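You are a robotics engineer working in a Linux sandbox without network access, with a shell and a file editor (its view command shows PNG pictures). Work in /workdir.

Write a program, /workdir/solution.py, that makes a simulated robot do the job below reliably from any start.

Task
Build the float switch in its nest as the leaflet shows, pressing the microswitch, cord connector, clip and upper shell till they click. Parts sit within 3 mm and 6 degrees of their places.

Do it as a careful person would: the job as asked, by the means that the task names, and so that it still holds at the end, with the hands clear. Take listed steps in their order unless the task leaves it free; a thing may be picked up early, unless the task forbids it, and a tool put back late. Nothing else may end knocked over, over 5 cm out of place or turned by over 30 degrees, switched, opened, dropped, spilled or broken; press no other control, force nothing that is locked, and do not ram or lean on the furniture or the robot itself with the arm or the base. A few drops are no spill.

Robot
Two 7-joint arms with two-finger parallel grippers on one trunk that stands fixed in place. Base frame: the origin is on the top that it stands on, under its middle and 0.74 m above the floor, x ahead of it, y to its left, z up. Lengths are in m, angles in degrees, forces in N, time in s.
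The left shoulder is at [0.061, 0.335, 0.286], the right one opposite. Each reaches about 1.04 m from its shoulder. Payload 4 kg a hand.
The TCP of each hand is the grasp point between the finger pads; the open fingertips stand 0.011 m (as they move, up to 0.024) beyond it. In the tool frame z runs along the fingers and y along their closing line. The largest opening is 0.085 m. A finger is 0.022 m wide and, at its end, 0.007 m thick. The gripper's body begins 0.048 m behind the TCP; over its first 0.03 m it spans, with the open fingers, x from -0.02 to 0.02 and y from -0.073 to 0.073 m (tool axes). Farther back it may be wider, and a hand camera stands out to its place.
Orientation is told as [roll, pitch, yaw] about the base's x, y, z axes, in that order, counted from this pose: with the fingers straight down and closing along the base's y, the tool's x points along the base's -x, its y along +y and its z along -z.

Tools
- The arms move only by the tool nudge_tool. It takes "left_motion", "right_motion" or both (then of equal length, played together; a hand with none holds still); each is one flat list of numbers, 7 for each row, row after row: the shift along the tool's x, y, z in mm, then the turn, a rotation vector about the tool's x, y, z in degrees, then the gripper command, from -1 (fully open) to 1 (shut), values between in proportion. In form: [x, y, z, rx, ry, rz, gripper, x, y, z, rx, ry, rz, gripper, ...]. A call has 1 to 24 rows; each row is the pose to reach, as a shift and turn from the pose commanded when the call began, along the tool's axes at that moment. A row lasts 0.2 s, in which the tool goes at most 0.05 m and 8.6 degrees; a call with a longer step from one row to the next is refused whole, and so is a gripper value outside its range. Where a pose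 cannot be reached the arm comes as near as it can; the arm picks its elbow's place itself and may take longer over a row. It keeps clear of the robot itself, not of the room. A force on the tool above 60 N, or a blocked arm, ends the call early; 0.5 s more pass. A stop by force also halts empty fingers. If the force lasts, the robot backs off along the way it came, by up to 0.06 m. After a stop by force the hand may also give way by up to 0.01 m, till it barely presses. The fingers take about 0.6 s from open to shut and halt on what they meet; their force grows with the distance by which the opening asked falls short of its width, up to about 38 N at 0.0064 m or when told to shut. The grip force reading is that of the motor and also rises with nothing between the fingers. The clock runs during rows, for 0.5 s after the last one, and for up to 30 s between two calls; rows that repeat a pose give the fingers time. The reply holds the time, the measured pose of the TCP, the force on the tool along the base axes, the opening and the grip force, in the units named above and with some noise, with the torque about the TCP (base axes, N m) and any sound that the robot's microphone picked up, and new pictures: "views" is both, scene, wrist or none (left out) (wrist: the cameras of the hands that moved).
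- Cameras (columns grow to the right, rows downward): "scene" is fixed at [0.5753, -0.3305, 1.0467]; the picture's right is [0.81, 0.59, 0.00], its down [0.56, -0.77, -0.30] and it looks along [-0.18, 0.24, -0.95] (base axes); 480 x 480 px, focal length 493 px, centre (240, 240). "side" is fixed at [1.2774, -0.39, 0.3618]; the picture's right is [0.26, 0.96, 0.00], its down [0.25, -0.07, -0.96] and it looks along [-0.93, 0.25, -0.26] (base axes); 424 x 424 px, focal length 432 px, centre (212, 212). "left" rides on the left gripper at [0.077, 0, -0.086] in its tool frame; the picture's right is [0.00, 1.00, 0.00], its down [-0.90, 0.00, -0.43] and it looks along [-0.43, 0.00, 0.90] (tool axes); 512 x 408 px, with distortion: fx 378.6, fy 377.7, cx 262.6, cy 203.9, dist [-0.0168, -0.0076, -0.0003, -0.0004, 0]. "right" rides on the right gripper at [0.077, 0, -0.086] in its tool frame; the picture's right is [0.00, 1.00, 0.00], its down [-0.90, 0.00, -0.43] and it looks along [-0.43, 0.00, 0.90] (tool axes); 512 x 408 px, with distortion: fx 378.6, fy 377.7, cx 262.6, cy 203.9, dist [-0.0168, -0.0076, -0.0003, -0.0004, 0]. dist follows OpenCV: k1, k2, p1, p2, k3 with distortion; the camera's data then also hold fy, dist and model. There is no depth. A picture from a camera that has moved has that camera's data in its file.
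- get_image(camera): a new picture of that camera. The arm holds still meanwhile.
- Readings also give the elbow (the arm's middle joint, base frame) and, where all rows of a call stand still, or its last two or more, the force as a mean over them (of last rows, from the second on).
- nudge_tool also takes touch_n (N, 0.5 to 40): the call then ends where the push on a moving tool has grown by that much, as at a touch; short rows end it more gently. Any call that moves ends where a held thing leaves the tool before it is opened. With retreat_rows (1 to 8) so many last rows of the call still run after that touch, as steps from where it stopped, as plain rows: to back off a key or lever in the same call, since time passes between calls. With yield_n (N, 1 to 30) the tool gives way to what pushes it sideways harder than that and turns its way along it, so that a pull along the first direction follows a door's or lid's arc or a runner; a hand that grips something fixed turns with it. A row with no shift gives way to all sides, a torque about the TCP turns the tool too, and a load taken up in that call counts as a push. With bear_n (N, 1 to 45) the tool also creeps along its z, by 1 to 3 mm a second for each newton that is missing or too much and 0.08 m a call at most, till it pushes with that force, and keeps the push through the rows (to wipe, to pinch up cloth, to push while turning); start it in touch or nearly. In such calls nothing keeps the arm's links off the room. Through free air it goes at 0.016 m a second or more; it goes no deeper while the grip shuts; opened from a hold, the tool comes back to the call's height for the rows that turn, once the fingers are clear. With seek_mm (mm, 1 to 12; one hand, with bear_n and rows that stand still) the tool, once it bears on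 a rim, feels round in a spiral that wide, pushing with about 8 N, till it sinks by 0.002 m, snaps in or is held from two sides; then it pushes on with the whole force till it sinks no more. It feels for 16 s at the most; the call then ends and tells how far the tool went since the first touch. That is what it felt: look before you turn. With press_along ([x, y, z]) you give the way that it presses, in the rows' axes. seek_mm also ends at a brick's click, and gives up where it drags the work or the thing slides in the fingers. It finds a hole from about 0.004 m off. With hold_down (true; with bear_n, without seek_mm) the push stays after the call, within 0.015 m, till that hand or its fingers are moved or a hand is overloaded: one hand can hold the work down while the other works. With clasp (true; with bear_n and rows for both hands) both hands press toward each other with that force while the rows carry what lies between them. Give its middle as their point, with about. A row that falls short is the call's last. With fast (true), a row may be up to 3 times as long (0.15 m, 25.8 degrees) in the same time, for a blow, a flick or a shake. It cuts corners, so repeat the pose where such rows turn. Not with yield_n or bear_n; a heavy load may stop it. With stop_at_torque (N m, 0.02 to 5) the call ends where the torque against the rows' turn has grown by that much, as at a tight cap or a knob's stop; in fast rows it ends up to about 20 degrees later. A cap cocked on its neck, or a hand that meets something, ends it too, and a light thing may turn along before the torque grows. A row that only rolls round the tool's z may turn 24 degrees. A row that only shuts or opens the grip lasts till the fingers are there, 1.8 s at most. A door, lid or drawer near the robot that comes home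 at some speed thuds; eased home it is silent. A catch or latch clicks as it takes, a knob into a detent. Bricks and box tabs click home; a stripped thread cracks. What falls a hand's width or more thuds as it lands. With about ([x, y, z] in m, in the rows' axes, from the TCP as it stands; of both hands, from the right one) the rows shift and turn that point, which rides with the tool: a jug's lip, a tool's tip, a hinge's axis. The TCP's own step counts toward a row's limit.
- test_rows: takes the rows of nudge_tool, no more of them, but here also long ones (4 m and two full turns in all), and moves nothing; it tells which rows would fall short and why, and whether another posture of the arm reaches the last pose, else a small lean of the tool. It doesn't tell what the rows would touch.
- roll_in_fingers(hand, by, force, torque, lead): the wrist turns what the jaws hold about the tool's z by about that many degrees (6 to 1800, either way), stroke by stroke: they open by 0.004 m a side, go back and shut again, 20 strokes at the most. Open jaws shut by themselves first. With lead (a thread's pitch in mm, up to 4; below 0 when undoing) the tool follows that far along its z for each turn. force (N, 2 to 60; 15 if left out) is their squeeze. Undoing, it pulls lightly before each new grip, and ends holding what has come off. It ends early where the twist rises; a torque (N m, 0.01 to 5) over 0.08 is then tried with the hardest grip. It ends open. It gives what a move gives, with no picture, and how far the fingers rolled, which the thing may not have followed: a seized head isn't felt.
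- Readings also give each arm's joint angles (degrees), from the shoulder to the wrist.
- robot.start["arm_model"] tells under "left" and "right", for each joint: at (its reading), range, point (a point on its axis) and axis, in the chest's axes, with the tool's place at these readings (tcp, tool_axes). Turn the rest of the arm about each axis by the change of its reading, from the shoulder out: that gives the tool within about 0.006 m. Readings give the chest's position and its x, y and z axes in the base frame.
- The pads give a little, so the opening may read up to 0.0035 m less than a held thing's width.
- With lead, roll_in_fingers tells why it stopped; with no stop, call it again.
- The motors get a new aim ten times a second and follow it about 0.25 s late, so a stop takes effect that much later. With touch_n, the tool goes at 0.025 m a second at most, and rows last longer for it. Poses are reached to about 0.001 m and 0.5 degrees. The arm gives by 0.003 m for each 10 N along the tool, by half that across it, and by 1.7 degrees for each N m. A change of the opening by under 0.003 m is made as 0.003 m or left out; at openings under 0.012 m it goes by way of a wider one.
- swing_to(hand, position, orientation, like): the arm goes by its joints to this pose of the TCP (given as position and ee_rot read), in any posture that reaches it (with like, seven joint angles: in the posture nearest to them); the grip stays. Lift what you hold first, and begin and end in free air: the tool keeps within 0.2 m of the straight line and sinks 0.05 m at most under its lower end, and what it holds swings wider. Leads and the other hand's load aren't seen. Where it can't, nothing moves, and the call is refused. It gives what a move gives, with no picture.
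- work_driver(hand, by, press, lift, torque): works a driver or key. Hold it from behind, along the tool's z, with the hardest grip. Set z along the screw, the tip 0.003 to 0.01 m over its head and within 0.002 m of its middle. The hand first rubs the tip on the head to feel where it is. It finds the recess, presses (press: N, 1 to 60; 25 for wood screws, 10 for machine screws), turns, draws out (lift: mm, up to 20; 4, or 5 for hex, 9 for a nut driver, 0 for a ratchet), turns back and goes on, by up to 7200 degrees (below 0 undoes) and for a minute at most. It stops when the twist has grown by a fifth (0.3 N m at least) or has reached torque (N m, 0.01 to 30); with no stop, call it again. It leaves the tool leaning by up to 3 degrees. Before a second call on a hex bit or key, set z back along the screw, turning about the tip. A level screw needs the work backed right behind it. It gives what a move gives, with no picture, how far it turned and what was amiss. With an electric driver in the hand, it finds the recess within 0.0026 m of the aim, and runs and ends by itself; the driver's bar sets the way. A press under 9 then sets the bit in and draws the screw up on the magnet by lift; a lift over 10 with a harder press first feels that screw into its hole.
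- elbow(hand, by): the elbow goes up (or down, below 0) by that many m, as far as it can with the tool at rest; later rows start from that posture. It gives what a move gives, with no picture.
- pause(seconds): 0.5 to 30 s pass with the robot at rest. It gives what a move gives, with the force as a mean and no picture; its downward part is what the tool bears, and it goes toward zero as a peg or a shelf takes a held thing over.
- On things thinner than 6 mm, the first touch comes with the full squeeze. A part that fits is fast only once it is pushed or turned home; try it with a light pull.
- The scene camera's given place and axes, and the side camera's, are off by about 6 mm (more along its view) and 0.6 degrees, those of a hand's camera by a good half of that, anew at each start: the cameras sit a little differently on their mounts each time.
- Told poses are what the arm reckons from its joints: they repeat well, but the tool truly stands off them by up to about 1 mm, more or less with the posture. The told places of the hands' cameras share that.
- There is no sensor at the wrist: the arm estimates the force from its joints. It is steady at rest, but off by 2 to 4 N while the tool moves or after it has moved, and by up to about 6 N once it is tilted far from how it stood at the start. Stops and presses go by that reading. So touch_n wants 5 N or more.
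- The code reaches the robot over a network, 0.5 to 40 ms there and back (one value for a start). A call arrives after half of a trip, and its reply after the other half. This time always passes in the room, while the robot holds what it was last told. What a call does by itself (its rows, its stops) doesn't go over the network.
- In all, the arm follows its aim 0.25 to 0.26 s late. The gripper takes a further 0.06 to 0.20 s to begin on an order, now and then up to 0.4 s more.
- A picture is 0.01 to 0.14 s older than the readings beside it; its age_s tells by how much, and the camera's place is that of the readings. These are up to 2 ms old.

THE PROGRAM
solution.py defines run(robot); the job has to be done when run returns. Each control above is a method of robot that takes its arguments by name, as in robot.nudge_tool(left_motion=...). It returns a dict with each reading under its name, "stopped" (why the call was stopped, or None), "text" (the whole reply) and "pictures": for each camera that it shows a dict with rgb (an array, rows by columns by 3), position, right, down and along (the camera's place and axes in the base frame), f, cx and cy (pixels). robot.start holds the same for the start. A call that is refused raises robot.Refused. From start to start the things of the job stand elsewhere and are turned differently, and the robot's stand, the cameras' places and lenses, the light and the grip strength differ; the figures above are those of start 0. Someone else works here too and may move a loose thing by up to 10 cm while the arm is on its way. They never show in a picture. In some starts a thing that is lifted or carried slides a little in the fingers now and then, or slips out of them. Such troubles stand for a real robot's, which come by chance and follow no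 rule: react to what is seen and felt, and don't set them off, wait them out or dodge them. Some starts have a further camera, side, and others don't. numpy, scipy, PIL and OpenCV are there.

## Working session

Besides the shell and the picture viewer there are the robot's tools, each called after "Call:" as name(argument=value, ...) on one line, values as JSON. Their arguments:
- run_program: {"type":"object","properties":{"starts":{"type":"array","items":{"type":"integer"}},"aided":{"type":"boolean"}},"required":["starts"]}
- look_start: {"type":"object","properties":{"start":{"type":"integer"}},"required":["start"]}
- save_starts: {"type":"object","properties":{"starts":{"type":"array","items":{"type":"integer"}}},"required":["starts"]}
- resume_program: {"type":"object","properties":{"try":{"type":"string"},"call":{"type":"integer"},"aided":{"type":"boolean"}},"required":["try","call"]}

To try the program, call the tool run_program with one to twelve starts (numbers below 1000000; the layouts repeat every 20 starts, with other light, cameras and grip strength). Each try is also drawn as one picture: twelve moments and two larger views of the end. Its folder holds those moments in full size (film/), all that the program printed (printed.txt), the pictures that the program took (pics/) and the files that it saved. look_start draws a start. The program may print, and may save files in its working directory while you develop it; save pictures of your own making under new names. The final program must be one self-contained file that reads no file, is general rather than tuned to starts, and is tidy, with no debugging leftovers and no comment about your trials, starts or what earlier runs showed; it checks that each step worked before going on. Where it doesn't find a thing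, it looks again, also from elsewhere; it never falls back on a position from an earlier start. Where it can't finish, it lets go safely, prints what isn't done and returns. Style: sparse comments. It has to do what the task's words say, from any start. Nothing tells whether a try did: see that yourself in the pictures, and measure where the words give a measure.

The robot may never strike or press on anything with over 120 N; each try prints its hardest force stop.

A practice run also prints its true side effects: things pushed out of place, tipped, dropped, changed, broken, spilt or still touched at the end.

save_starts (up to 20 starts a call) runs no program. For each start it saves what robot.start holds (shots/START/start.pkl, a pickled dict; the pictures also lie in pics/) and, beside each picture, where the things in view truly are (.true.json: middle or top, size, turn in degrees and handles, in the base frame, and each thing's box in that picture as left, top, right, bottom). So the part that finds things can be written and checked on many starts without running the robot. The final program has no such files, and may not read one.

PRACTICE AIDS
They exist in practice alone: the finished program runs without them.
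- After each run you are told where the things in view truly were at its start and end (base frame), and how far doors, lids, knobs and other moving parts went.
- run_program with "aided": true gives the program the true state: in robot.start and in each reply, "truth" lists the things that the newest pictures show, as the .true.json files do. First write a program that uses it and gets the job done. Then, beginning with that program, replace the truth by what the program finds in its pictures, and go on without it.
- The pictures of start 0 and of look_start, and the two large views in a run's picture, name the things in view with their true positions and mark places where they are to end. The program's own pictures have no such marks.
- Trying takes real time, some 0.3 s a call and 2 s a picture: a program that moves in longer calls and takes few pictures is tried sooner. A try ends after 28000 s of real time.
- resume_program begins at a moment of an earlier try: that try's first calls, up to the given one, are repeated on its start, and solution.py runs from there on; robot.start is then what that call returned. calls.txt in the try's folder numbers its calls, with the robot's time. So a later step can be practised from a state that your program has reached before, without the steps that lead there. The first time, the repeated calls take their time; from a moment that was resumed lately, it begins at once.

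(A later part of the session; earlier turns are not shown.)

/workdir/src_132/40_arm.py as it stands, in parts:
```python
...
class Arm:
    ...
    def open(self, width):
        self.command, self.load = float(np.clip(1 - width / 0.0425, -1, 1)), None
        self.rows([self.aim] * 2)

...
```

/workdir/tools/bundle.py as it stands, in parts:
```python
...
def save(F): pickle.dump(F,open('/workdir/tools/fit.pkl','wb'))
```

Call:
run_program(starts=[392,393,394,395,396,397,398,399,400,401,402,415])

```text
start 392: the program ran to its end; ended at 434 s after 272 calls; force stops 0; side effects: none; picture: runs/133_start392/film.png
truly, at the start (base frame, m): lower shell middle [0.138, -0.203, 0.009], turned -117.0 degrees; ball cage middle [0.45, -0.228, 0.008], turned -19.0 degrees; striker middle [0.379, 0.117, 0.01], turned -3.0 degrees; steel ball middle [0.262, -0.474, 0.01], turned 11.0 degrees; microswitch middle [0.317, 0.034, 0.005], turned 127.0 degrees; cord connector middle [0.345, -0.281, 0.008], turned 117.0 degrees; cage clip middle [0.213, 0.026, 0.008], turned 60.0 degrees; upper shell middle [0.416, -0.097, 0.014], turned 70.0 degrees; leaflet middle [0.653, -0.168, 0.133], turned -72.0 degrees
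truly, at the end (base frame, m): lower shell middle [0.3, -0.153, 0.017], turned -90.0 degrees; ball cage middle [0.3, -0.136, 0.02], turned -90.0 degrees; striker middle [0.3, -0.156, 0.025], turned -90.0 degrees; steel ball middle [0.301, -0.132, 0.024], turned 40.0 degrees; microswitch middle [0.3, -0.175, 0.023], turned -90.0 degrees; cord connector middle [0.299, -0.21, 0.022], turned -91.0 degrees; cage clip middle [0.3, -0.136, 0.032], turned 90.0 degrees; upper shell middle [0.3, -0.152, 0.032], turned -91.0 degrees
Trouble: the steel ball slipped out of the fingers
The float switch is built.

start 393: the program ran to its end; ended at 379 s after 246 calls; force stops 0; side effects: none; picture: runs/133_start393/film.png
truly, at the start (base frame, m): lower shell middle [0.205, -0.054, 0.009], turned 39.0 degrees; ball cage middle [0.423, -0.169, 0.008], turned 173.0 degrees; striker middle [0.498, 0.039, 0.01], turned 77.0 degrees; steel ball middle [0.535, -0.177, 0.01], turned 5.0 degrees; microswitch middle [0.43, 0.088, 0.005], turned 129.0 degrees; cord connector middle [0.308, -0.059, 0.008], turned 164.0 degrees; cage clip middle [0.623, 0.032, 0.008], turned -50.0 degrees; upper shell middle [0.322, -0.212, 0.014], turned 157.0 degrees; leaflet middle [0.468, 0.313, 0.133], turned 8.0 degrees
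truly, at the end (base frame, m): lower shell middle [0.452, -0.05, 0.017], turned 0.0 degrees; ball cage middle [0.434, -0.05, 0.02], turned 0.0 degrees; striker middle [0.455, -0.05, 0.025], turned -1.0 degrees; steel ball middle [0.43, -0.05, 0.024], turned 5.0 degrees; microswitch middle [0.474, -0.05, 0.023], turned 0.0 degrees; cord connector middle [0.51, -0.05, 0.022], turned 0.0 degrees; cage clip middle [0.434, -0.05, 0.032], turned 0.0 degrees; upper shell middle [0.452, -0.05, 0.032], turned 0.0 degrees
The float switch is built.

start 394: the program ran to its end; ended at 454 s after 293 calls; force stops 0; side effects: none; picture: runs/133_start394/film.png
truly, at the start (base frame, m): lower shell middle [0.333, -0.12, 0.009], turned 136.0 degrees; ball cage middle [0.175, -0.073, 0.008], turned -61.0 degrees; striker middle [0.651, 0.001, 0.01], turned 92.0 degrees; steel ball middle [0.726, -0.235, 0.01], turned -139.0 degrees; microswitch middle [0.539, -0.152, 0.005], turned -144.0 degrees; cord connector middle [0.526, -0.218, 0.008], turned 38.0 degrees; cage clip middle [0.375, 0.062, 0.008], turned 57.0 degrees; upper shell middle [0.754, -0.021, 0.014], turned 97.0 degrees; leaflet middle [0.472, 0.294, 0.133], turned -6.0 degrees
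truly, at the end (base frame, m): lower shell middle [0.502, -0.05, 0.017], turned 0.0 degrees; ball cage middle [0.484, -0.05, 0.02], turned -1.0 degrees; striker middle [0.505, -0.051, 0.025], turned 0.0 degrees; steel ball middle [0.481, -0.05, 0.024], turned -100.0 degrees; microswitch middle [0.524, -0.05, 0.023], turned 0.0 degrees; cord connector middle [0.56, -0.05, 0.022], turned -1.0 degrees; cage clip middle [0.484, -0.05, 0.032], turned -1.0 degrees; upper shell middle [0.502, -0.05, 0.032], turned 0.0 degrees
Trouble: the steel ball slipped out of the fingers
The float switch is built.

start 395: the program ran to its end; ended at 650 s after 354 calls; force stops 0; side effects: none; picture: runs/133_start395/film.png
truly, at the start (base frame, m): lower shell middle [0.294, -0.111, 0.009], turned 132.0 degrees; ball cage middle [0.295, -0.382, 0.008], turned -80.0 degrees; striker middle [0.412, -0.199, 0.01], turned 49.0 degrees; steel ball middle [0.392, -0.329, 0.01], turned 20.0 degrees; microswitch middle [0.125, -0.1, 0.005], turned -22.0 degrees; cord connector middle [0.424, -0.392, 0.008], turned -27.0 degrees; cage clip middle [0.18, -0.315, 0.008], turned 138.0 degrees; upper shell middle [0.512, -0.293, 0.014], turned 62.0 degrees; leaflet middle [0.497, 0.011, 0.133], turned -39.0 degrees
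truly, at the end (base frame, m): lower shell middle [0.213, -0.214, 0.017], turned -45.0 degrees; ball cage middle [0.201, -0.201, 0.02], turned -45.0 degrees; striker middle [0.216, -0.216, 0.025], turned -45.0 degrees; steel ball middle [0.198, -0.199, 0.024], turned -111.0 degrees; microswitch middle [0.229, -0.23, 0.023], turned -46.0 degrees; cord connector middle [0.254, -0.255, 0.022], turned -46.0 degrees; cage clip middle [0.201, -0.201, 0.032], turned 135.0 degrees; upper shell middle [0.213, -0.214, 0.032], turned -45.0 degrees
The float switch is built.

start 396: the program ran to its end; ended at 424 s after 270 calls; force stops 0; side effects: none; picture: runs/133_start396/film.png
truly, at the start (base frame, m): lower shell middle [0.122, -0.034, 0.009], turned -33.0 degrees; ball cage middle [0.518, 0.071, 0.008], turned -35.0 degrees; striker middle [0.266, 0.011, 0.01], turned 175.0 degrees; steel ball middle [0.34, 0.066, 0.01], turned -15.0 degrees; microswitch middle [0.205, 0.11, 0.005], turned 5.0 degrees; cord connector middle [0.5, -0.227, 0.008], turned -11.0 degrees; cage clip middle [0.253, -0.083, 0.008], turned 26.0 degrees; upper shell middle [0.641, -0.102, 0.014], turned 105.0 degrees; leaflet middle [0.393, 0.261, 0.133], turned 3.0 degrees
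truly, at the end (base frame, m): lower shell middle [0.402, -0.05, 0.017], turned 0.0 degrees; ball cage middle [0.385, -0.05, 0.02], turned 0.0 degrees; striker middle [0.406, -0.049, 0.025], turned 0.0 degrees; steel ball middle [0.381, -0.05, 0.024], turned -15.0 degrees; microswitch middle [0.425, -0.05, 0.023], turned 0.0 degrees; cord connector middle [0.46, -0.05, 0.022], turned -1.0 degrees; cage clip middle [0.385, -0.05, 0.032], turned 0.0 degrees; upper shell middle [0.402, -0.05, 0.032], turned 0.0 degrees
The float switch is built.

start 397: the program ran to its end; ended at 384 s after 246 calls; force stops 0; side effects: none; picture: runs/133_start397/film.png
truly, at the start (base frame, m): lower shell middle [0.237, -0.215, 0.009], turned -153.0 degrees; ball cage middle [0.228, -0.037, 0.008], turned 174.0 degrees; striker middle [0.246, 0.037, 0.01], turned 39.0 degrees; steel ball middle [0.603, -0.134, 0.01], turned -58.0 degrees; microswitch middle [0.188, 0.02, 0.005], turned 32.0 degrees; cord connector middle [0.335, -0.267, 0.008], turned -166.0 degrees; cage clip middle [0.464, -0.175, 0.008], turned -143.0 degrees; upper shell middle [0.488, 0.031, 0.014], turned -61.0 degrees; leaflet middle [0.425, 0.257, 0.133], turned -8.0 degrees
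truly, at the end (base frame, m): lower shell middle [0.402, -0.1, 0.017], turned 0.0 degrees; ball cage middle [0.385, -0.1, 0.02], turned -1.0 degrees; striker middle [0.406, -0.101, 0.025], turned 0.0 degrees; steel ball middle [0.381, -0.1, 0.024], turned -39.0 degrees; microswitch middle [0.424, -0.1, 0.023], turned 0.0 degrees; cord connector middle [0.46, -0.1, 0.022], turned 0.0 degrees; cage clip middle [0.385, -0.1, 0.032], turned 180.0 degrees; upper shell middle [0.402, -0.1, 0.032], turned 0.0 degrees
The float switch is built.

start 398: the program ran to its end; ended at 397 s after 269 calls; force stops 0; side effects: none; picture: runs/133_start398/film.png
truly, at the start (base frame, m): lower shell middle [0.419, 0.093, 0.009], turned -31.0 degrees; ball cage middle [0.41, -0.292, 0.008], turned 68.0 degrees; striker middle [0.361, 0.008, 0.01], turned -75.0 degrees; steel ball middle [0.172, -0.244, 0.01], turned 32.0 degrees; microswitch middle [0.243, 0.118, 0.005], turned -42.0 degrees; cord connector middle [0.301, 0.018, 0.008], turned 66.0 degrees; cage clip middle [0.201, 0.056, 0.008], turned 124.0 degrees; upper shell middle [0.314, -0.427, 0.014], turned 11.0 degrees; leaflet middle [0.652, -0.093, 0.133], turned -84.0 degrees
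truly, at the end (base frame, m): lower shell middle [0.3, -0.153, 0.017], turned -90.0 degrees; ball cage middle [0.3, -0.135, 0.02], turned -90.0 degrees; striker middle [0.3, -0.156, 0.025], turned -90.0 degrees; steel ball middle [0.299, -0.132, 0.024], turned 164.0 degrees; microswitch middle [0.3, -0.175, 0.023], turned -90.0 degrees; cord connector middle [0.3, -0.211, 0.022], turned -90.0 degrees; cage clip middle [0.3, -0.135, 0.032], turned 90.0 degrees; upper shell middle [0.3, -0.153, 0.032], turned -89.0 degrees
The float switch is built.

start 399: the program ran to its end; ended at 374 s after 249 calls; force stops 0; side effects: none; picture: runs/133_start399/film.png
truly, at the start (base frame, m): lower shell middle [0.384, -0.19, 0.009], turned -65.0 degrees; ball cage middle [0.294, -0.211, 0.008], turned -40.0 degrees; striker middle [0.474, -0.254, 0.01], turned -18.0 degrees; steel ball middle [0.57, 0.015, 0.01], turned -27.0 degrees; microswitch middle [0.554, 0.079, 0.005], turned -58.0 degrees; cord connector middle [0.608, -0.203, 0.008], turned 94.0 degrees; cage clip middle [0.23, -0.009, 0.008], turned 26.0 degrees; upper shell middle [0.662, -0.059, 0.014], turned 115.0 degrees; leaflet middle [0.558, 0.25, 0.133], turned 11.0 degrees
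truly, at the end (base frame, m): lower shell middle [0.502, -0.1, 0.017], turned 0.0 degrees; ball cage middle [0.485, -0.1, 0.02], turned 0.0 degrees; striker middle [0.505, -0.1, 0.025], turned 0.0 degrees; steel ball middle [0.481, -0.1, 0.024], turned -26.0 degrees; microswitch middle [0.524, -0.1, 0.023], turned 0.0 degrees; cord connector middle [0.56, -0.1, 0.022], turned 0.0 degrees; cage clip middle [0.485, -0.1, 0.032], turned 0.0 degrees; upper shell middle [0.502, -0.1, 0.032], turned 0.0 degrees
The float switch is built.

start 400: the program ran to its end; ended at 421 s after 266 calls; force stops 0; side effects: none; picture: runs/133_start400/film.png
truly, at the start (base frame, m): lower shell middle [0.15, 0.067, 0.009], turned -81.0 degrees; ball cage middle [0.26, -0.038, 0.008], turned 13.0 degrees; striker middle [0.405, -0.215, 0.01], turned -114.0 degrees; steel ball middle [0.501, -0.2, 0.01], turned -26.0 degrees; microswitch middle [0.28, -0.171, 0.005], turned 154.0 degrees; cord connector middle [0.424, 0.046, 0.008], turned -91.0 degrees; cage clip middle [0.721, -0.03, 0.008], turned 28.0 degrees; upper shell middle [0.514, -0.35, 0.014], turned -64.0 degrees; leaflet middle [0.433, 0.254, 0.133], turned -5.0 degrees
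truly, at the end (base frame, m): lower shell middle [0.452, -0.1, 0.017], turned 0.0 degrees; ball cage middle [0.436, -0.1, 0.02], turned 0.0 degrees; striker middle [0.457, -0.1, 0.025], turned 0.0 degrees; steel ball middle [0.431, -0.099, 0.024], turned -26.0 degrees; microswitch middle [0.475, -0.1, 0.023], turned 1.0 degrees; cord connector middle [0.51, -0.1, 0.022], turned 0.0 degrees; cage clip middle [0.436, -0.1, 0.032], turned 180.0 degrees; upper shell middle [0.452, -0.1, 0.032], turned 0.0 degrees
The float switch is built.

start 401: the program ran to its end; ended at 533 s after 322 calls; force stops 0; side effects: none; picture: runs/133_start401/film.png
truly, at the start (base frame, m): lower shell middle [0.41, 0.081, 0.009], turned 147.0 degrees; ball cage middle [0.294, -0.182, 0.008], turned 87.0 degrees; striker middle [0.281, -0.077, 0.01], turned 38.0 degrees; steel ball middle [0.616, -0.081, 0.01], turned -126.0 degrees; microswitch middle [0.184, -0.176, 0.005], turned 151.0 degrees; cord connector middle [0.528, 0.001, 0.008], turned -111.0 degrees; cage clip middle [0.734, -0.087, 0.008], turned 59.0 degrees; upper shell middle [0.399, -0.247, 0.014], turned 166.0 degrees; leaflet middle [0.417, 0.258, 0.133], turned 3.0 degrees
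truly, at the end (base frame, m): lower shell middle [0.452, -0.101, 0.017], turned 0.0 degrees; ball cage middle [0.435, -0.101, 0.02], turned 0.0 degrees; striker middle [0.457, -0.101, 0.025], turned 1.0 degrees; steel ball middle [0.434, -0.101, 0.024], turned -126.0 degrees; microswitch middle [0.475, -0.1, 0.023], turned 0.0 degrees; cord connector middle [0.51, -0.1, 0.022], turned 0.0 degrees; cage clip middle [0.435, -0.101, 0.032], turned -180.0 degrees; upper shell middle [0.452, -0.101, 0.032], turned 0.0 degrees
The float switch is built.

start 402: the program ran to its end; ended at 363 s after 127 calls; force stops 1, the hardest at 60 N; side effects: none; picture: runs/133_start402/film.png
truly, at the start (base frame, m): lower shell middle [0.35, -0.112, 0.009], turned -92.0 degrees; ball cage middle [0.387, 0.141, 0.008], turned -87.0 degrees; striker middle [0.209, 0.006, 0.01], turned -44.0 degrees; steel ball middle [0.564, 0.045, 0.01], turned -83.0 degrees; microswitch middle [0.273, -0.054, 0.005], turned 0.0 degrees; cord connector middle [0.524, 0.041, 0.008], turned -58.0 degrees; cage clip middle [0.723, 0.064, 0.008], turned -30.0 degrees; upper shell middle [0.7, -0.053, 0.014], turned 21.0 degrees; leaflet middle [0.498, 0.31, 0.133], turned -5.0 degrees
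truly, at the end (base frame, m): lower shell middle [0.503, -0.05, 0.017], turned 0.0 degrees; ball cage middle [0.387, 0.141, 0.008], turned -87.0 degrees; striker middle [0.209, 0.006, 0.01], turned -44.0 degrees; steel ball middle [0.564, 0.045, 0.01], turned -83.0 degrees; microswitch middle [0.495, -0.048, 0.017], turned 120.0 degrees; cord connector middle [0.524, 0.041, 0.008], turned -58.0 degrees; cage clip middle [0.723, 0.064, 0.008], turned -30.0 degrees; upper shell middle [0.7, -0.053, 0.014], turned 21.0 degrees
Trouble: the microswitch slipped out of the fingers
Trouble: stopped in row 2 (right hand): the force on the tool passed its limit at 60 N (the readings are from after the stop); the commanded pose is now the measured one
Trouble: no hand could grip the microswitch where it lay
Trouble: no hand could grip the microswitch where it lay
Trouble: no hand could grip the microswitch where it lay
Trouble: no hand could grip the microswitch where it lay
Trouble: no hand could grip the microswitch where it lay
Trouble: no hand could grip the microswitch where it lay
Trouble: no hand could grip the microswitch where it lay
Trouble: no hand could grip the microswitch where it lay
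Trouble: no hand could grip the microswitch where it lay
Trouble: no hand could grip the microswitch where it lay
Trouble: no hand could grip the microswitch where it lay
Trouble: no hand could grip the microswitch where it lay
Trouble: no hand could grip the microswitch where it lay
Trouble: no hand could grip the microswitch where it lay
Not done: microswitch, cord connector, ball cage, striker, steel ball, clip, upper shell

start 415: the program ran to its end; ended at 719 s after 383 calls; force stops 0; side effects: none; picture: runs/133_start415/film.png
truly, at the start (base frame, m): lower shell middle [0.294, -0.111, 0.009], turned 132.0 degrees; ball cage middle [0.295, -0.382, 0.008], turned -80.0 degrees; striker middle [0.412, -0.199, 0.01], turned 49.0 degrees; steel ball middle [0.392, -0.329, 0.01], turned 20.0 degrees; microswitch middle [0.125, -0.1, 0.005], turned -22.0 degrees; cord connector middle [0.424, -0.392, 0.008], turned -27.0 degrees; cage clip middle [0.18, -0.315, 0.008], turned 138.0 degrees; upper shell middle [0.512, -0.293, 0.014], turned 62.0 degrees; leaflet middle [0.497, 0.011, 0.133], turned -39.0 degrees
truly, at the end (base frame, m): lower shell middle [0.213, -0.213, 0.017], turned -45.0 degrees; ball cage middle [0.201, -0.201, 0.02], turned -45.0 degrees; striker middle [0.215, -0.216, 0.025], turned -44.0 degrees; steel ball middle [0.198, -0.198, 0.024], turned 170.0 degrees; microswitch middle [0.229, -0.229, 0.023], turned -45.0 degrees; cord connector middle [0.255, -0.254, 0.022], turned -44.0 degrees; cage clip middle [0.201, -0.201, 0.032], turned 135.0 degrees; upper shell middle [0.213, -0.213, 0.032], turned -45.0 degrees
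Trouble: the lower shell slipped out of the fingers
The float switch is built.
```

```bash
cd /workdir; sed -n 45,127p runs/133_start402/calls.txt | awk '{printf "%s:%s:%s  ", $1,$2,substr($4,1,5)}'; python3 - <<'E'
import glob
from PIL import Image, ImageDraw
f=sorted(glob.glob('/workdir/runs/133_start402/pics/*.png')); print(); print(len(f))
f=[p for p in f if int(p.split('/')[-1][:3])>=50][:20]
W=Image.new('RGB',(5*384,4*306))
for i,p in enumerate(f):
    im=Image.open(p).convert('RGB').resize((384,306)); ImageDraw.Draw(im).text((3,3),p.split('/')[-1],fill=(255,255,0)); W.paste(im,(i%5*384,i//5*306))
W.save('/workdir/view/s402.png')
E
```

```text
45:65.7:get_i  46:67.4:nudge  47:68.5:nudge  48:68.5:get_i  49:69.9:nudge  50:71.9:swing  51:72.0:get_i  52:73.1:swing  53:74.2:nudge  54:74.2:get_i  55:77.2:nudge  56:77.3:get_i  57:79.1:nudge  58:80.4:nudge  59:80.5:get_i  60:81.8:nudge  61:81.9:get_i  62:84.7:swing  63:85.7:nudge  64:86.6:swing  65:88.1:nudge  66:88.2:get_i  67:99.6:swing  68:99.7:get_i  69:108.3:swing  70:109.5:nudge  71:109.5:get_i  72:112.7:nudge  73:112.8:get_i  74:114.6:nudge  75:115.8:nudge  76:117.3:nudge  77:118.2:swing  78:119.9:nudge  79:120.0:get_i  80:130.6:swing  81:130.6:get_i  82:136.6:get_i  83:146.9:swing  84:147.0:get_i  85:153.6:swing  86:153.6:get_i  87:164.1:swing  88:164.1:get_i  89:170.2:get_i  90:181.1:swing  91:181.1:get_i  92:188.0:swing  93:188.1:get_i  94:198.7:swing  95:198.8:get_i  96:204.7:get_i  97:215.3:swing  98:215.4:get_i  99:222.4:swing  100:222.4:get_i  101:233.4:swing  102:233.4:get_i  103:239.7:get_i  104:250.1:swing  105:250.1:get_i  106:256.8:swing  107:256.9:get_i  108:267.4:swing  109:267.4:get_i  110:273.2:get_i  111:283.8:swing  112:283.8:get_i  113:290.2:swing  114:290.2:get_i  115:300.7:swing  116:300.8:get_i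  117:306.8:get_i  118:317.6:swing  119:317.6:get_i  120:324.7:swing  121:324.7:get_i  122:335.9:swing  123:335.9:get_i  124:342.0:get_i  125:352.8:swing  126:352.8:get_i  127:363.2:swing  
61
```

View /workdir/view/s402.png

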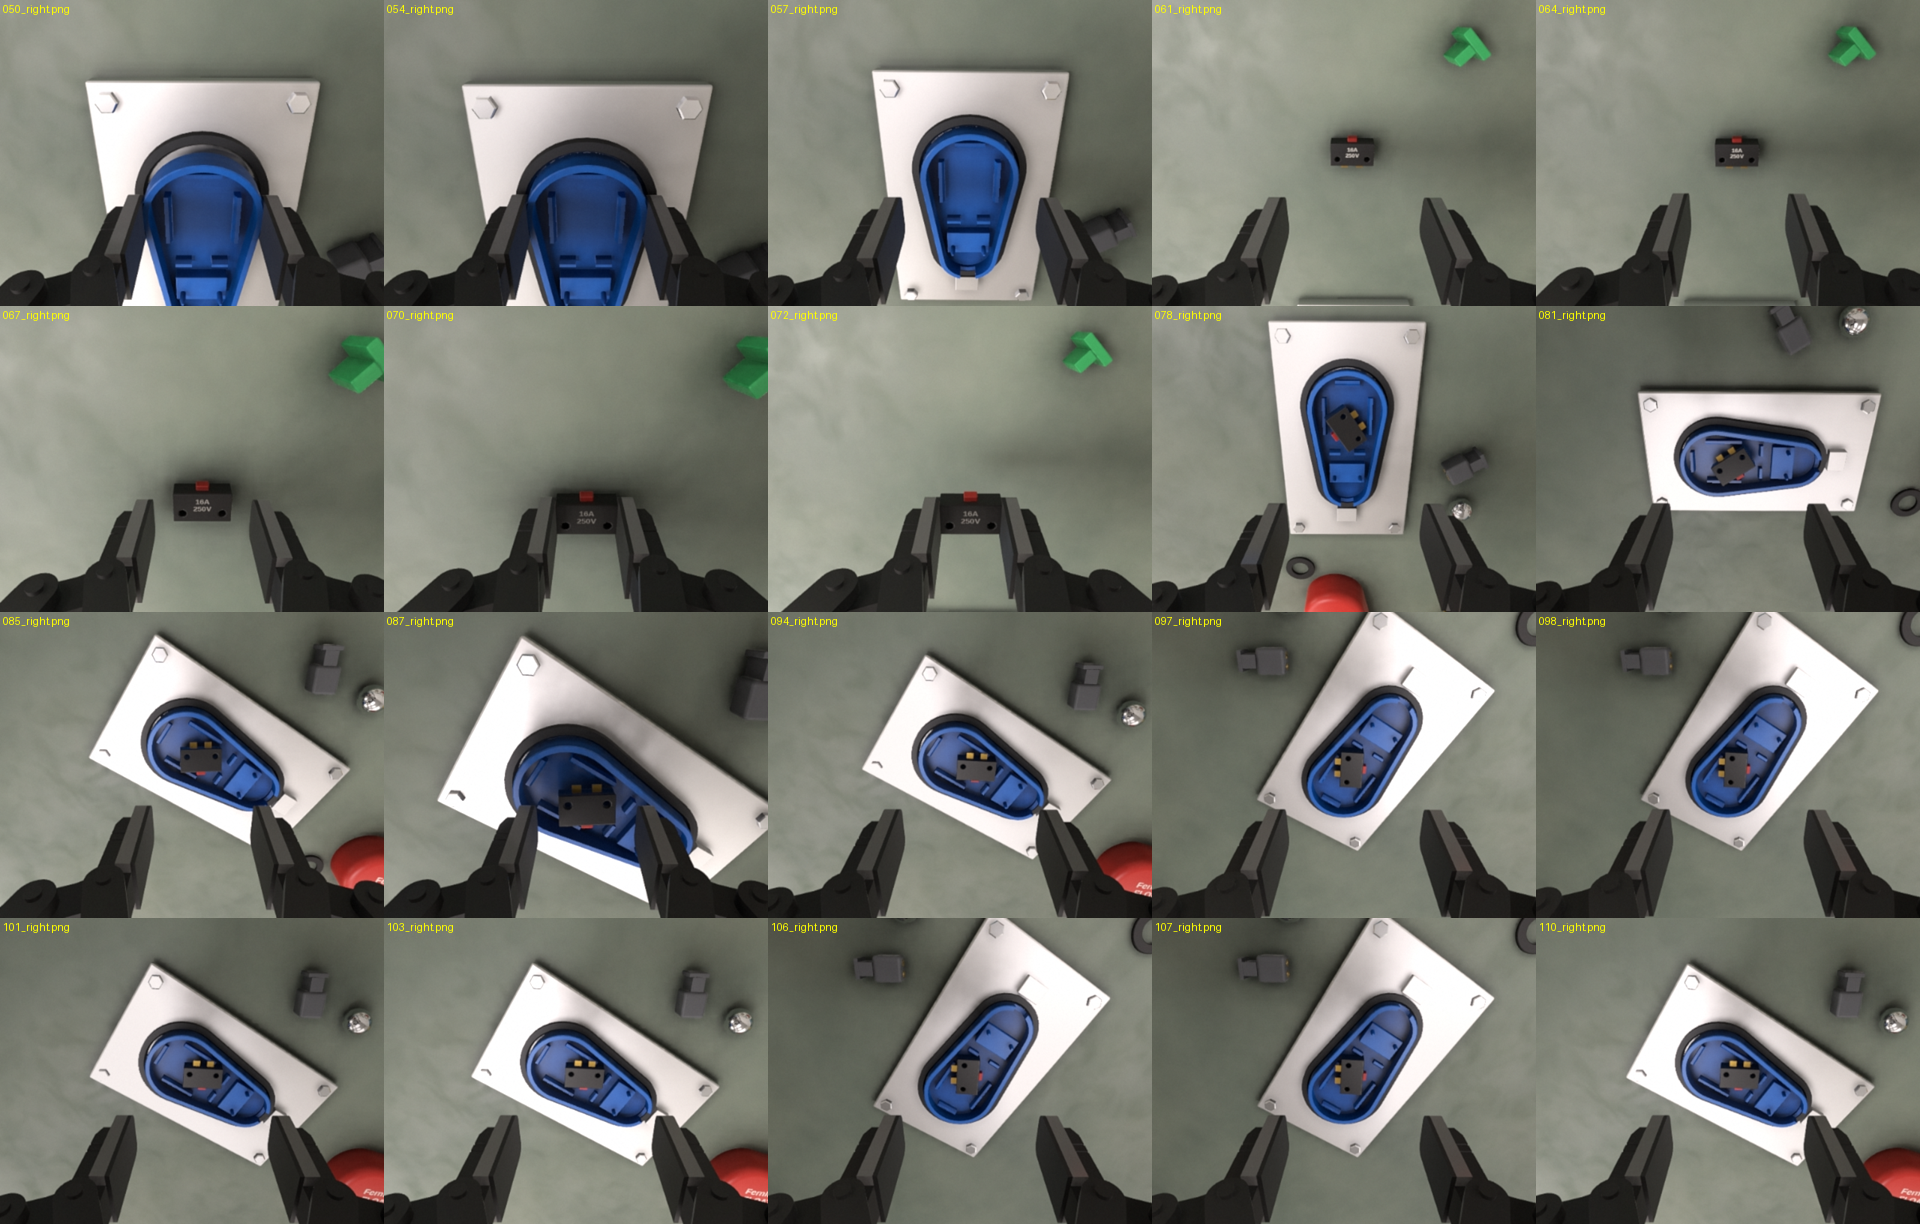

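```bash
cd /workdir; python3 tools/build.py; rm -rf __pycache__; cat tools/x_drop.py; cat tools/x_slip.py | head -50; cat src/20_mesh.py
```

```text
2106 lines

_pick = Builder.pick
_DROPS = collections.Counter()
MODE, TIMES, WHICH = 'bench', 1, None
def _dropping_pick(self, part):
    arm = _pick(self, part)
    if arm.load.lie is not None or _DROPS[part.name] >= TIMES or (WHICH and part.name not in WHICH):
        return arm
    _DROPS[part.name] += 1
    rng = np.random.default_rng(int(abs(arm.pose[:2, 3].sum()) * 1e6))
    cell, load = self.cell, arm.load
    if MODE == 'nest':
        _, q, rest, load.pose = min(self.deliveries(arm, part, load.pose, arm.joints), key=lambda o: o[0])
        cell.bring(arm, q, rest)
    back = arm.aim
    for _ in range(30):
        if MODE == 'nest':
            T = shift(*rng.uniform(-1, 1, 2) * (0.025, 0.025)) @ back @ turn(0, rng.uniform(-10, 10), rng.uniform(-20, 20))
        else:
            big = 0.3 if 'shell' in part.name or part.round else 1
            T = back @ turn(big * rng.uniform(-35, 35), big * rng.uniform(-50, 50), 0)
        q, cost, rest = cell.reach(arm, [T], 0.06)
        if cost < 1.5 and np.abs(q - arm.joints).max() < 70:
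            cell.bring(arm, q, rest)
            break
    arm.open(load.width + 0.012)
    arm.open(0)
    part.lose(apply(arm.pose, (0, 0, 0.02)))
    raise Trouble(f'TEST DROP of the {part.name}')
Builder.pick = _dropping_pick

_insert = Builder.insert
_DROPS = collections.Counter()
def _dropping_insert(self, arm):
    cell, load, part = self.cell, arm.load, arm.load.part
    if _DROPS[part.name] >= 1:
        return _insert(self, arm)
    _DROPS[part.name] += 1
    rng = np.random.default_rng(int(abs(arm.pose[:2, 3].sum()) * 1e6))
    _, q, rest, load.pose = min(self.deliveries(arm, part, load.pose, arm.joints), key=lambda o: o[0])
    cell.bring(arm, q, rest)
    cell.update(arm.look())
    above = cell.top() + 0.006 - cell.home(part)[2, 3] + rng.choice([0, 0, 0.015])
    big = rng.choice([0.2, 1, 1])
    off = shift(*big * rng.uniform(-0.004, 0.004, 2), above) @ turn(0, big * rng.uniform(-4, 4), big * rng.uniform(-8, 8))
    arm.approach(cell.home(part) @ off @ inv(load.pose))
    note('TEST DROP', part.name, pose_text(off))
    arm.open(load.width + 0.008)
    part.lose(apply(arm.pose, (0, 0, 0.02)))
    raise Trouble(f'TEST DROP of the {part.name}')
Builder.insert = _dropping_insert
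# ---------------------------------------------------------------- shapes (mm)

def loft(rings, closed=False):
    """Vertices and faces of a solid through rings of points that run anticlockwise."""
    rings = np.asarray(rings, float)
    m, n = rings.shape[:2]
    faces = [[k * n + i, k * n + (i + 1) % n, (k + 1) % m * n + (i + 1) % n, (k + 1) % m * n + i]
             for k in range(m if closed else m - 1) for i in range(n)]
    if not closed:
        faces += [list(range(n))[::-1], list(range((m - 1) * n, m * n))]
    return rings.reshape(-1, 3), faces


def level(outline, z):
    return np.c_[outline, np.full(len(outline), z)]


def oblong(x0, x1, y0, y1):
    return np.array([(x0, y0), (x1, y0), (x1, y1), (x0, y1)], float)


def box(x0, x1, y0, y1, z0, z1):
    outline = oblong(x0, x1, *sorted((y0, y1)))
    return loft([level(outline, z0), level(outline, z1)])


def circle(x, y, r, n=16):
    a = np.arange(n) * 2 * np.pi / n
    return np.c_[x + r * np.cos(a), y + r * np.sin(a)]


def rounded_box(x0, x1, y0, y1, z0, z1, r):
    a = np.radians(np.arange(4) * 30)
    corners = oblong(x0 + r, x1 - r, y0 + r, y1 - r)

    def outline(s):
        return np.vstack([c + s * np.c_[np.cos(a + (k + 2) * np.pi / 2), np.sin(a + (k + 2) * np.pi / 2)]
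                          for k, c in enumerate(corners)])
    return loft([level(outline(max(r * np.sin(t), 0.01)), z0 + r - r * np.cos(t)) for t in a]
                + [level(outline(max(r * np.cos(t), 0.01)), z1 - r + r * np.sin(t)) for t in a])


def egg(shape, grow=0.0, notch=0.0):
    """Outline round two circles, from the narrow end; with a notch it is left open there."""
    xa, ra, xb, rb = shape
    flank = math.acos((ra - rb) / (xb - xa))
    ra, rb = ra + grow, rb + grow
    small = np.linspace(math.asin(notch / rb) if notch else flank / 15, flank, 8)
    large = np.linspace(flank, 2 * np.pi - flank, 25)
    upper = np.c_[xb + rb * np.cos(small), rb * np.sin(small)]
    return np.vstack([upper, np.c_[xa + ra * np.cos(large), ra * np.sin(large)], upper[::-1] * [1, -1]])


def wall(shape, profile, notch=0.0):
    """A profile of (outward offset, height) swept along an egg."""
    rings = np.array([level(egg(shape, g, notch), z) for g, z in profile])
    return loft(rings.transpose(1, 0, 2)[:, ::-1], closed=not notch)


class Model:
    """The faces and edges of some solids; no edge shows at the height of a seam between them."""

    def __init__(self, solids, seam=math.inf):
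        vertices, triangles, edges, normals = [], [], [], []
        for v, faces in solids:
            first, sides = sum(map(len, vertices)), {}
            vertices.append(v * MM)
            for f in faces:
                normal = unit(np.cross(v[f], np.roll(v[f], -1, axis=0)).sum(0))
                triangles += [(first + f[0], first + a, first + b) for a, b in zip(f[1:], f[2:])]
                for a, b in zip(f, f[1:] + f[:1]):
                    sides.setdefault((first + min(a, b), first + max(a, b)), []).append(normal)
            edges += list(sides)
            normals += list(sides.values())
        self.vertices, self.triangles = np.vstack(vertices), np.array(triangles)
        shown = (self.vertices[np.array(edges), 2] != seam * MM).any(1)
        self.edges, self.normals = np.array(edges)[shown], np.array(normals)[shown]
        self.sharp = (self.normals[:, 0] * self.normals[:, 1]).sum(1) < 0.8
        self.low, self.high = self.vertices.min(0), self.vertices.max(0)
        self.middle = (self.low + self.high) / 2

    def faces(self, T):
        return apply(T, self.vertices)[self.triangles]

    def resting(self, T):
        """It turned as in a pose, but with its middle over the origin and its lowest point at that level."""
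        T = frame(T[:3, :3]) @ shift(*-self.middle)
        return shift(z=-apply(T, self.vertices)[:, 2].min()) @ T

    def lies(self):
        """The poses in which it can rest on a level top."""
        planes = ConvexHull(self.vertices).equations
        normals, heights = planes[:, :3], -planes @ np.r_[self.middle, 1]
        overhang = (heights[:, None] * normals @ normals.T - heights).max(1)
        found = []
        for k in np.argsort(heights):
            if overhang[k] < 0.0003 and heights[k] < 0.025 and all(T[2, :3] @ normals[k] > -0.99 for T in found):
                side = unit(np.cross(normals[k], [1, 2, 3]))
                found.append(self.resting(np.array([side, np.cross(side, normals[k]), -normals[k]])))
        return found

    def outline(self, eye, spacing):
        """Points along the creases and outlines that face the eye, and their directions."""
        a, b = self.vertices[self.edges.T]
        front = np.einsum('eki,ei->ek', self.normals, eye - a) > 0
        live = np.flatnonzero((front[:, 0] != front[:, 1]) | (self.sharp & front.all(1)))
        seen = np.linalg.norm(np.cross(b - a, unit(eye - a))[live], axis=1)
        counts = np.round(seen / spacing + 0.1).astype(int)
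        index = np.repeat(live, counts)
        share = np.concatenate([(np.arange(n) + 0.5) / n for n in counts] + [[]])
        return a[index] + share[:, None] * (b - a)[index], unit(b - a)[index]


class MirrorBall(Model):
    """A polished ball shows its outline and, more clearly, the horizon that it mirrors."""

    def __init__(self, radius):
        self.radius = radius * MM
        super().__init__([loft([level(circle(0, 0, radius * math.sin(a), 12), radius * (1 - math.cos(a)))
                                for a in np.linspace(0.1, np.pi - 0.1, 9)])])

    def outline(self, eye, spacing):
        sight = unit(eye - self.middle)
        side = unit(np.cross(sight, [0.1, 1, 0]))
        ring = circle(0, 0, 1, max(12, int(5 * self.radius / spacing)))
        curves = [ring @ [side, np.cross(sight, side)], unit(sight + level(ring, -0.03))]
        along = [unit(np.roll(c, -1, axis=0) - np.roll(c, 1, axis=0)) for c in curves]
        return self.middle + self.radius * np.vstack(curves), np.vstack(along)


def hidden(eye, pts, faces, slack=0.0004):
    """Which points have a face between them and the eye."""
    a, b, c = (faces - eye).transpose(1, 0, 2)
    normal = np.cross(b - a, c - a)
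    offset = (normal * a).sum(1)
    near = offset < 0
    a, b, c, normal, offset = (x[near] for x in (a, b, c, normal, offset))
    reach = np.linalg.norm(pts - eye, axis=1)
    rays = (pts - eye) / reach[:, None]
    inside = (rays @ np.cross(a, b).T < 0) & (rays @ np.cross(b, c).T < 0) & (rays @ np.cross(c, a).T < 0)
    return (inside & ((rays @ normal.T) * (reach - slack)[:, None] < offset)).any(1)
```

Call:
run_program(starts=[402])

```text
start 402: the program ran to its end; ended at 355 s after 241 calls; force stops 0; side effects: none; picture: runs/134_start402/film.png
truly, at the start (base frame, m): lower shell middle [0.35, -0.112, 0.009], turned -92.0 degrees; ball cage middle [0.387, 0.141, 0.008], turned -87.0 degrees; striker middle [0.209, 0.006, 0.01], turned -44.0 degrees; steel ball middle [0.564, 0.045, 0.01], turned -83.0 degrees; microswitch middle [0.273, -0.054, 0.005], turned 0.0 degrees; cord connector middle [0.524, 0.041, 0.008], turned -58.0 degrees; cage clip middle [0.723, 0.064, 0.008], turned -30.0 degrees; upper shell middle [0.7, -0.053, 0.014], turned 21.0 degrees; leaflet middle [0.498, 0.31, 0.133], turned -5.0 degrees
truly, at the end (base frame, m): lower shell middle [0.502, -0.05, 0.017], turned 0.0 degrees; ball cage middle [0.484, -0.05, 0.02], turned 0.0 degrees; striker middle [0.504, -0.05, 0.025], turned -2.0 degrees; steel ball middle [0.482, -0.05, 0.024], turned -81.0 degrees; microswitch middle [0.524, -0.05, 0.023], turned 0.0 degrees; cord connector middle [0.56, -0.05, 0.022], turned -1.0 degrees; cage clip middle [0.484, -0.05, 0.032], turned 0.0 degrees; upper shell middle [0.502, -0.05, 0.032], turned 0.0 degrees
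Trouble: the steel ball slipped out of the fingers
The float switch is built.
END sim time 354.6 calls 241 real 293
```

```bash
cd /workdir && ls && wc -l src/* && diff -rq src src_132; ls runs | tail -20
```

```text
cache
pics
runs
shots
solution.py
src
src_009
src_014
src_020
src_022
src_025
src_030
src_036
src_037
src_038
src_039
src_040
src_041
src_042
src_043
src_046
src_056
src_064
src_065
src_087
src_097
src_101
src_105
src_122
src_123
src_126
src_132
start0
tools
view
    82 src/10_head.py
   143 src/20_mesh.py
   175 src/25_parts.py
   288 src/30_view.py
    96 src/35_chart.py
   354 src/40_arm.py
   438 src/50_cell.py
   465 src/60_build.py
  2041 total
132_start385
132_start386
132_start387
132_start388
132_start389
132_start390
132_start391
133_start392
133_start393
133_start394
133_start395
133_start396
133_start397
133_start398
133_start399
133_start400
133_start401
133_start402
133_start415
134_start402
```

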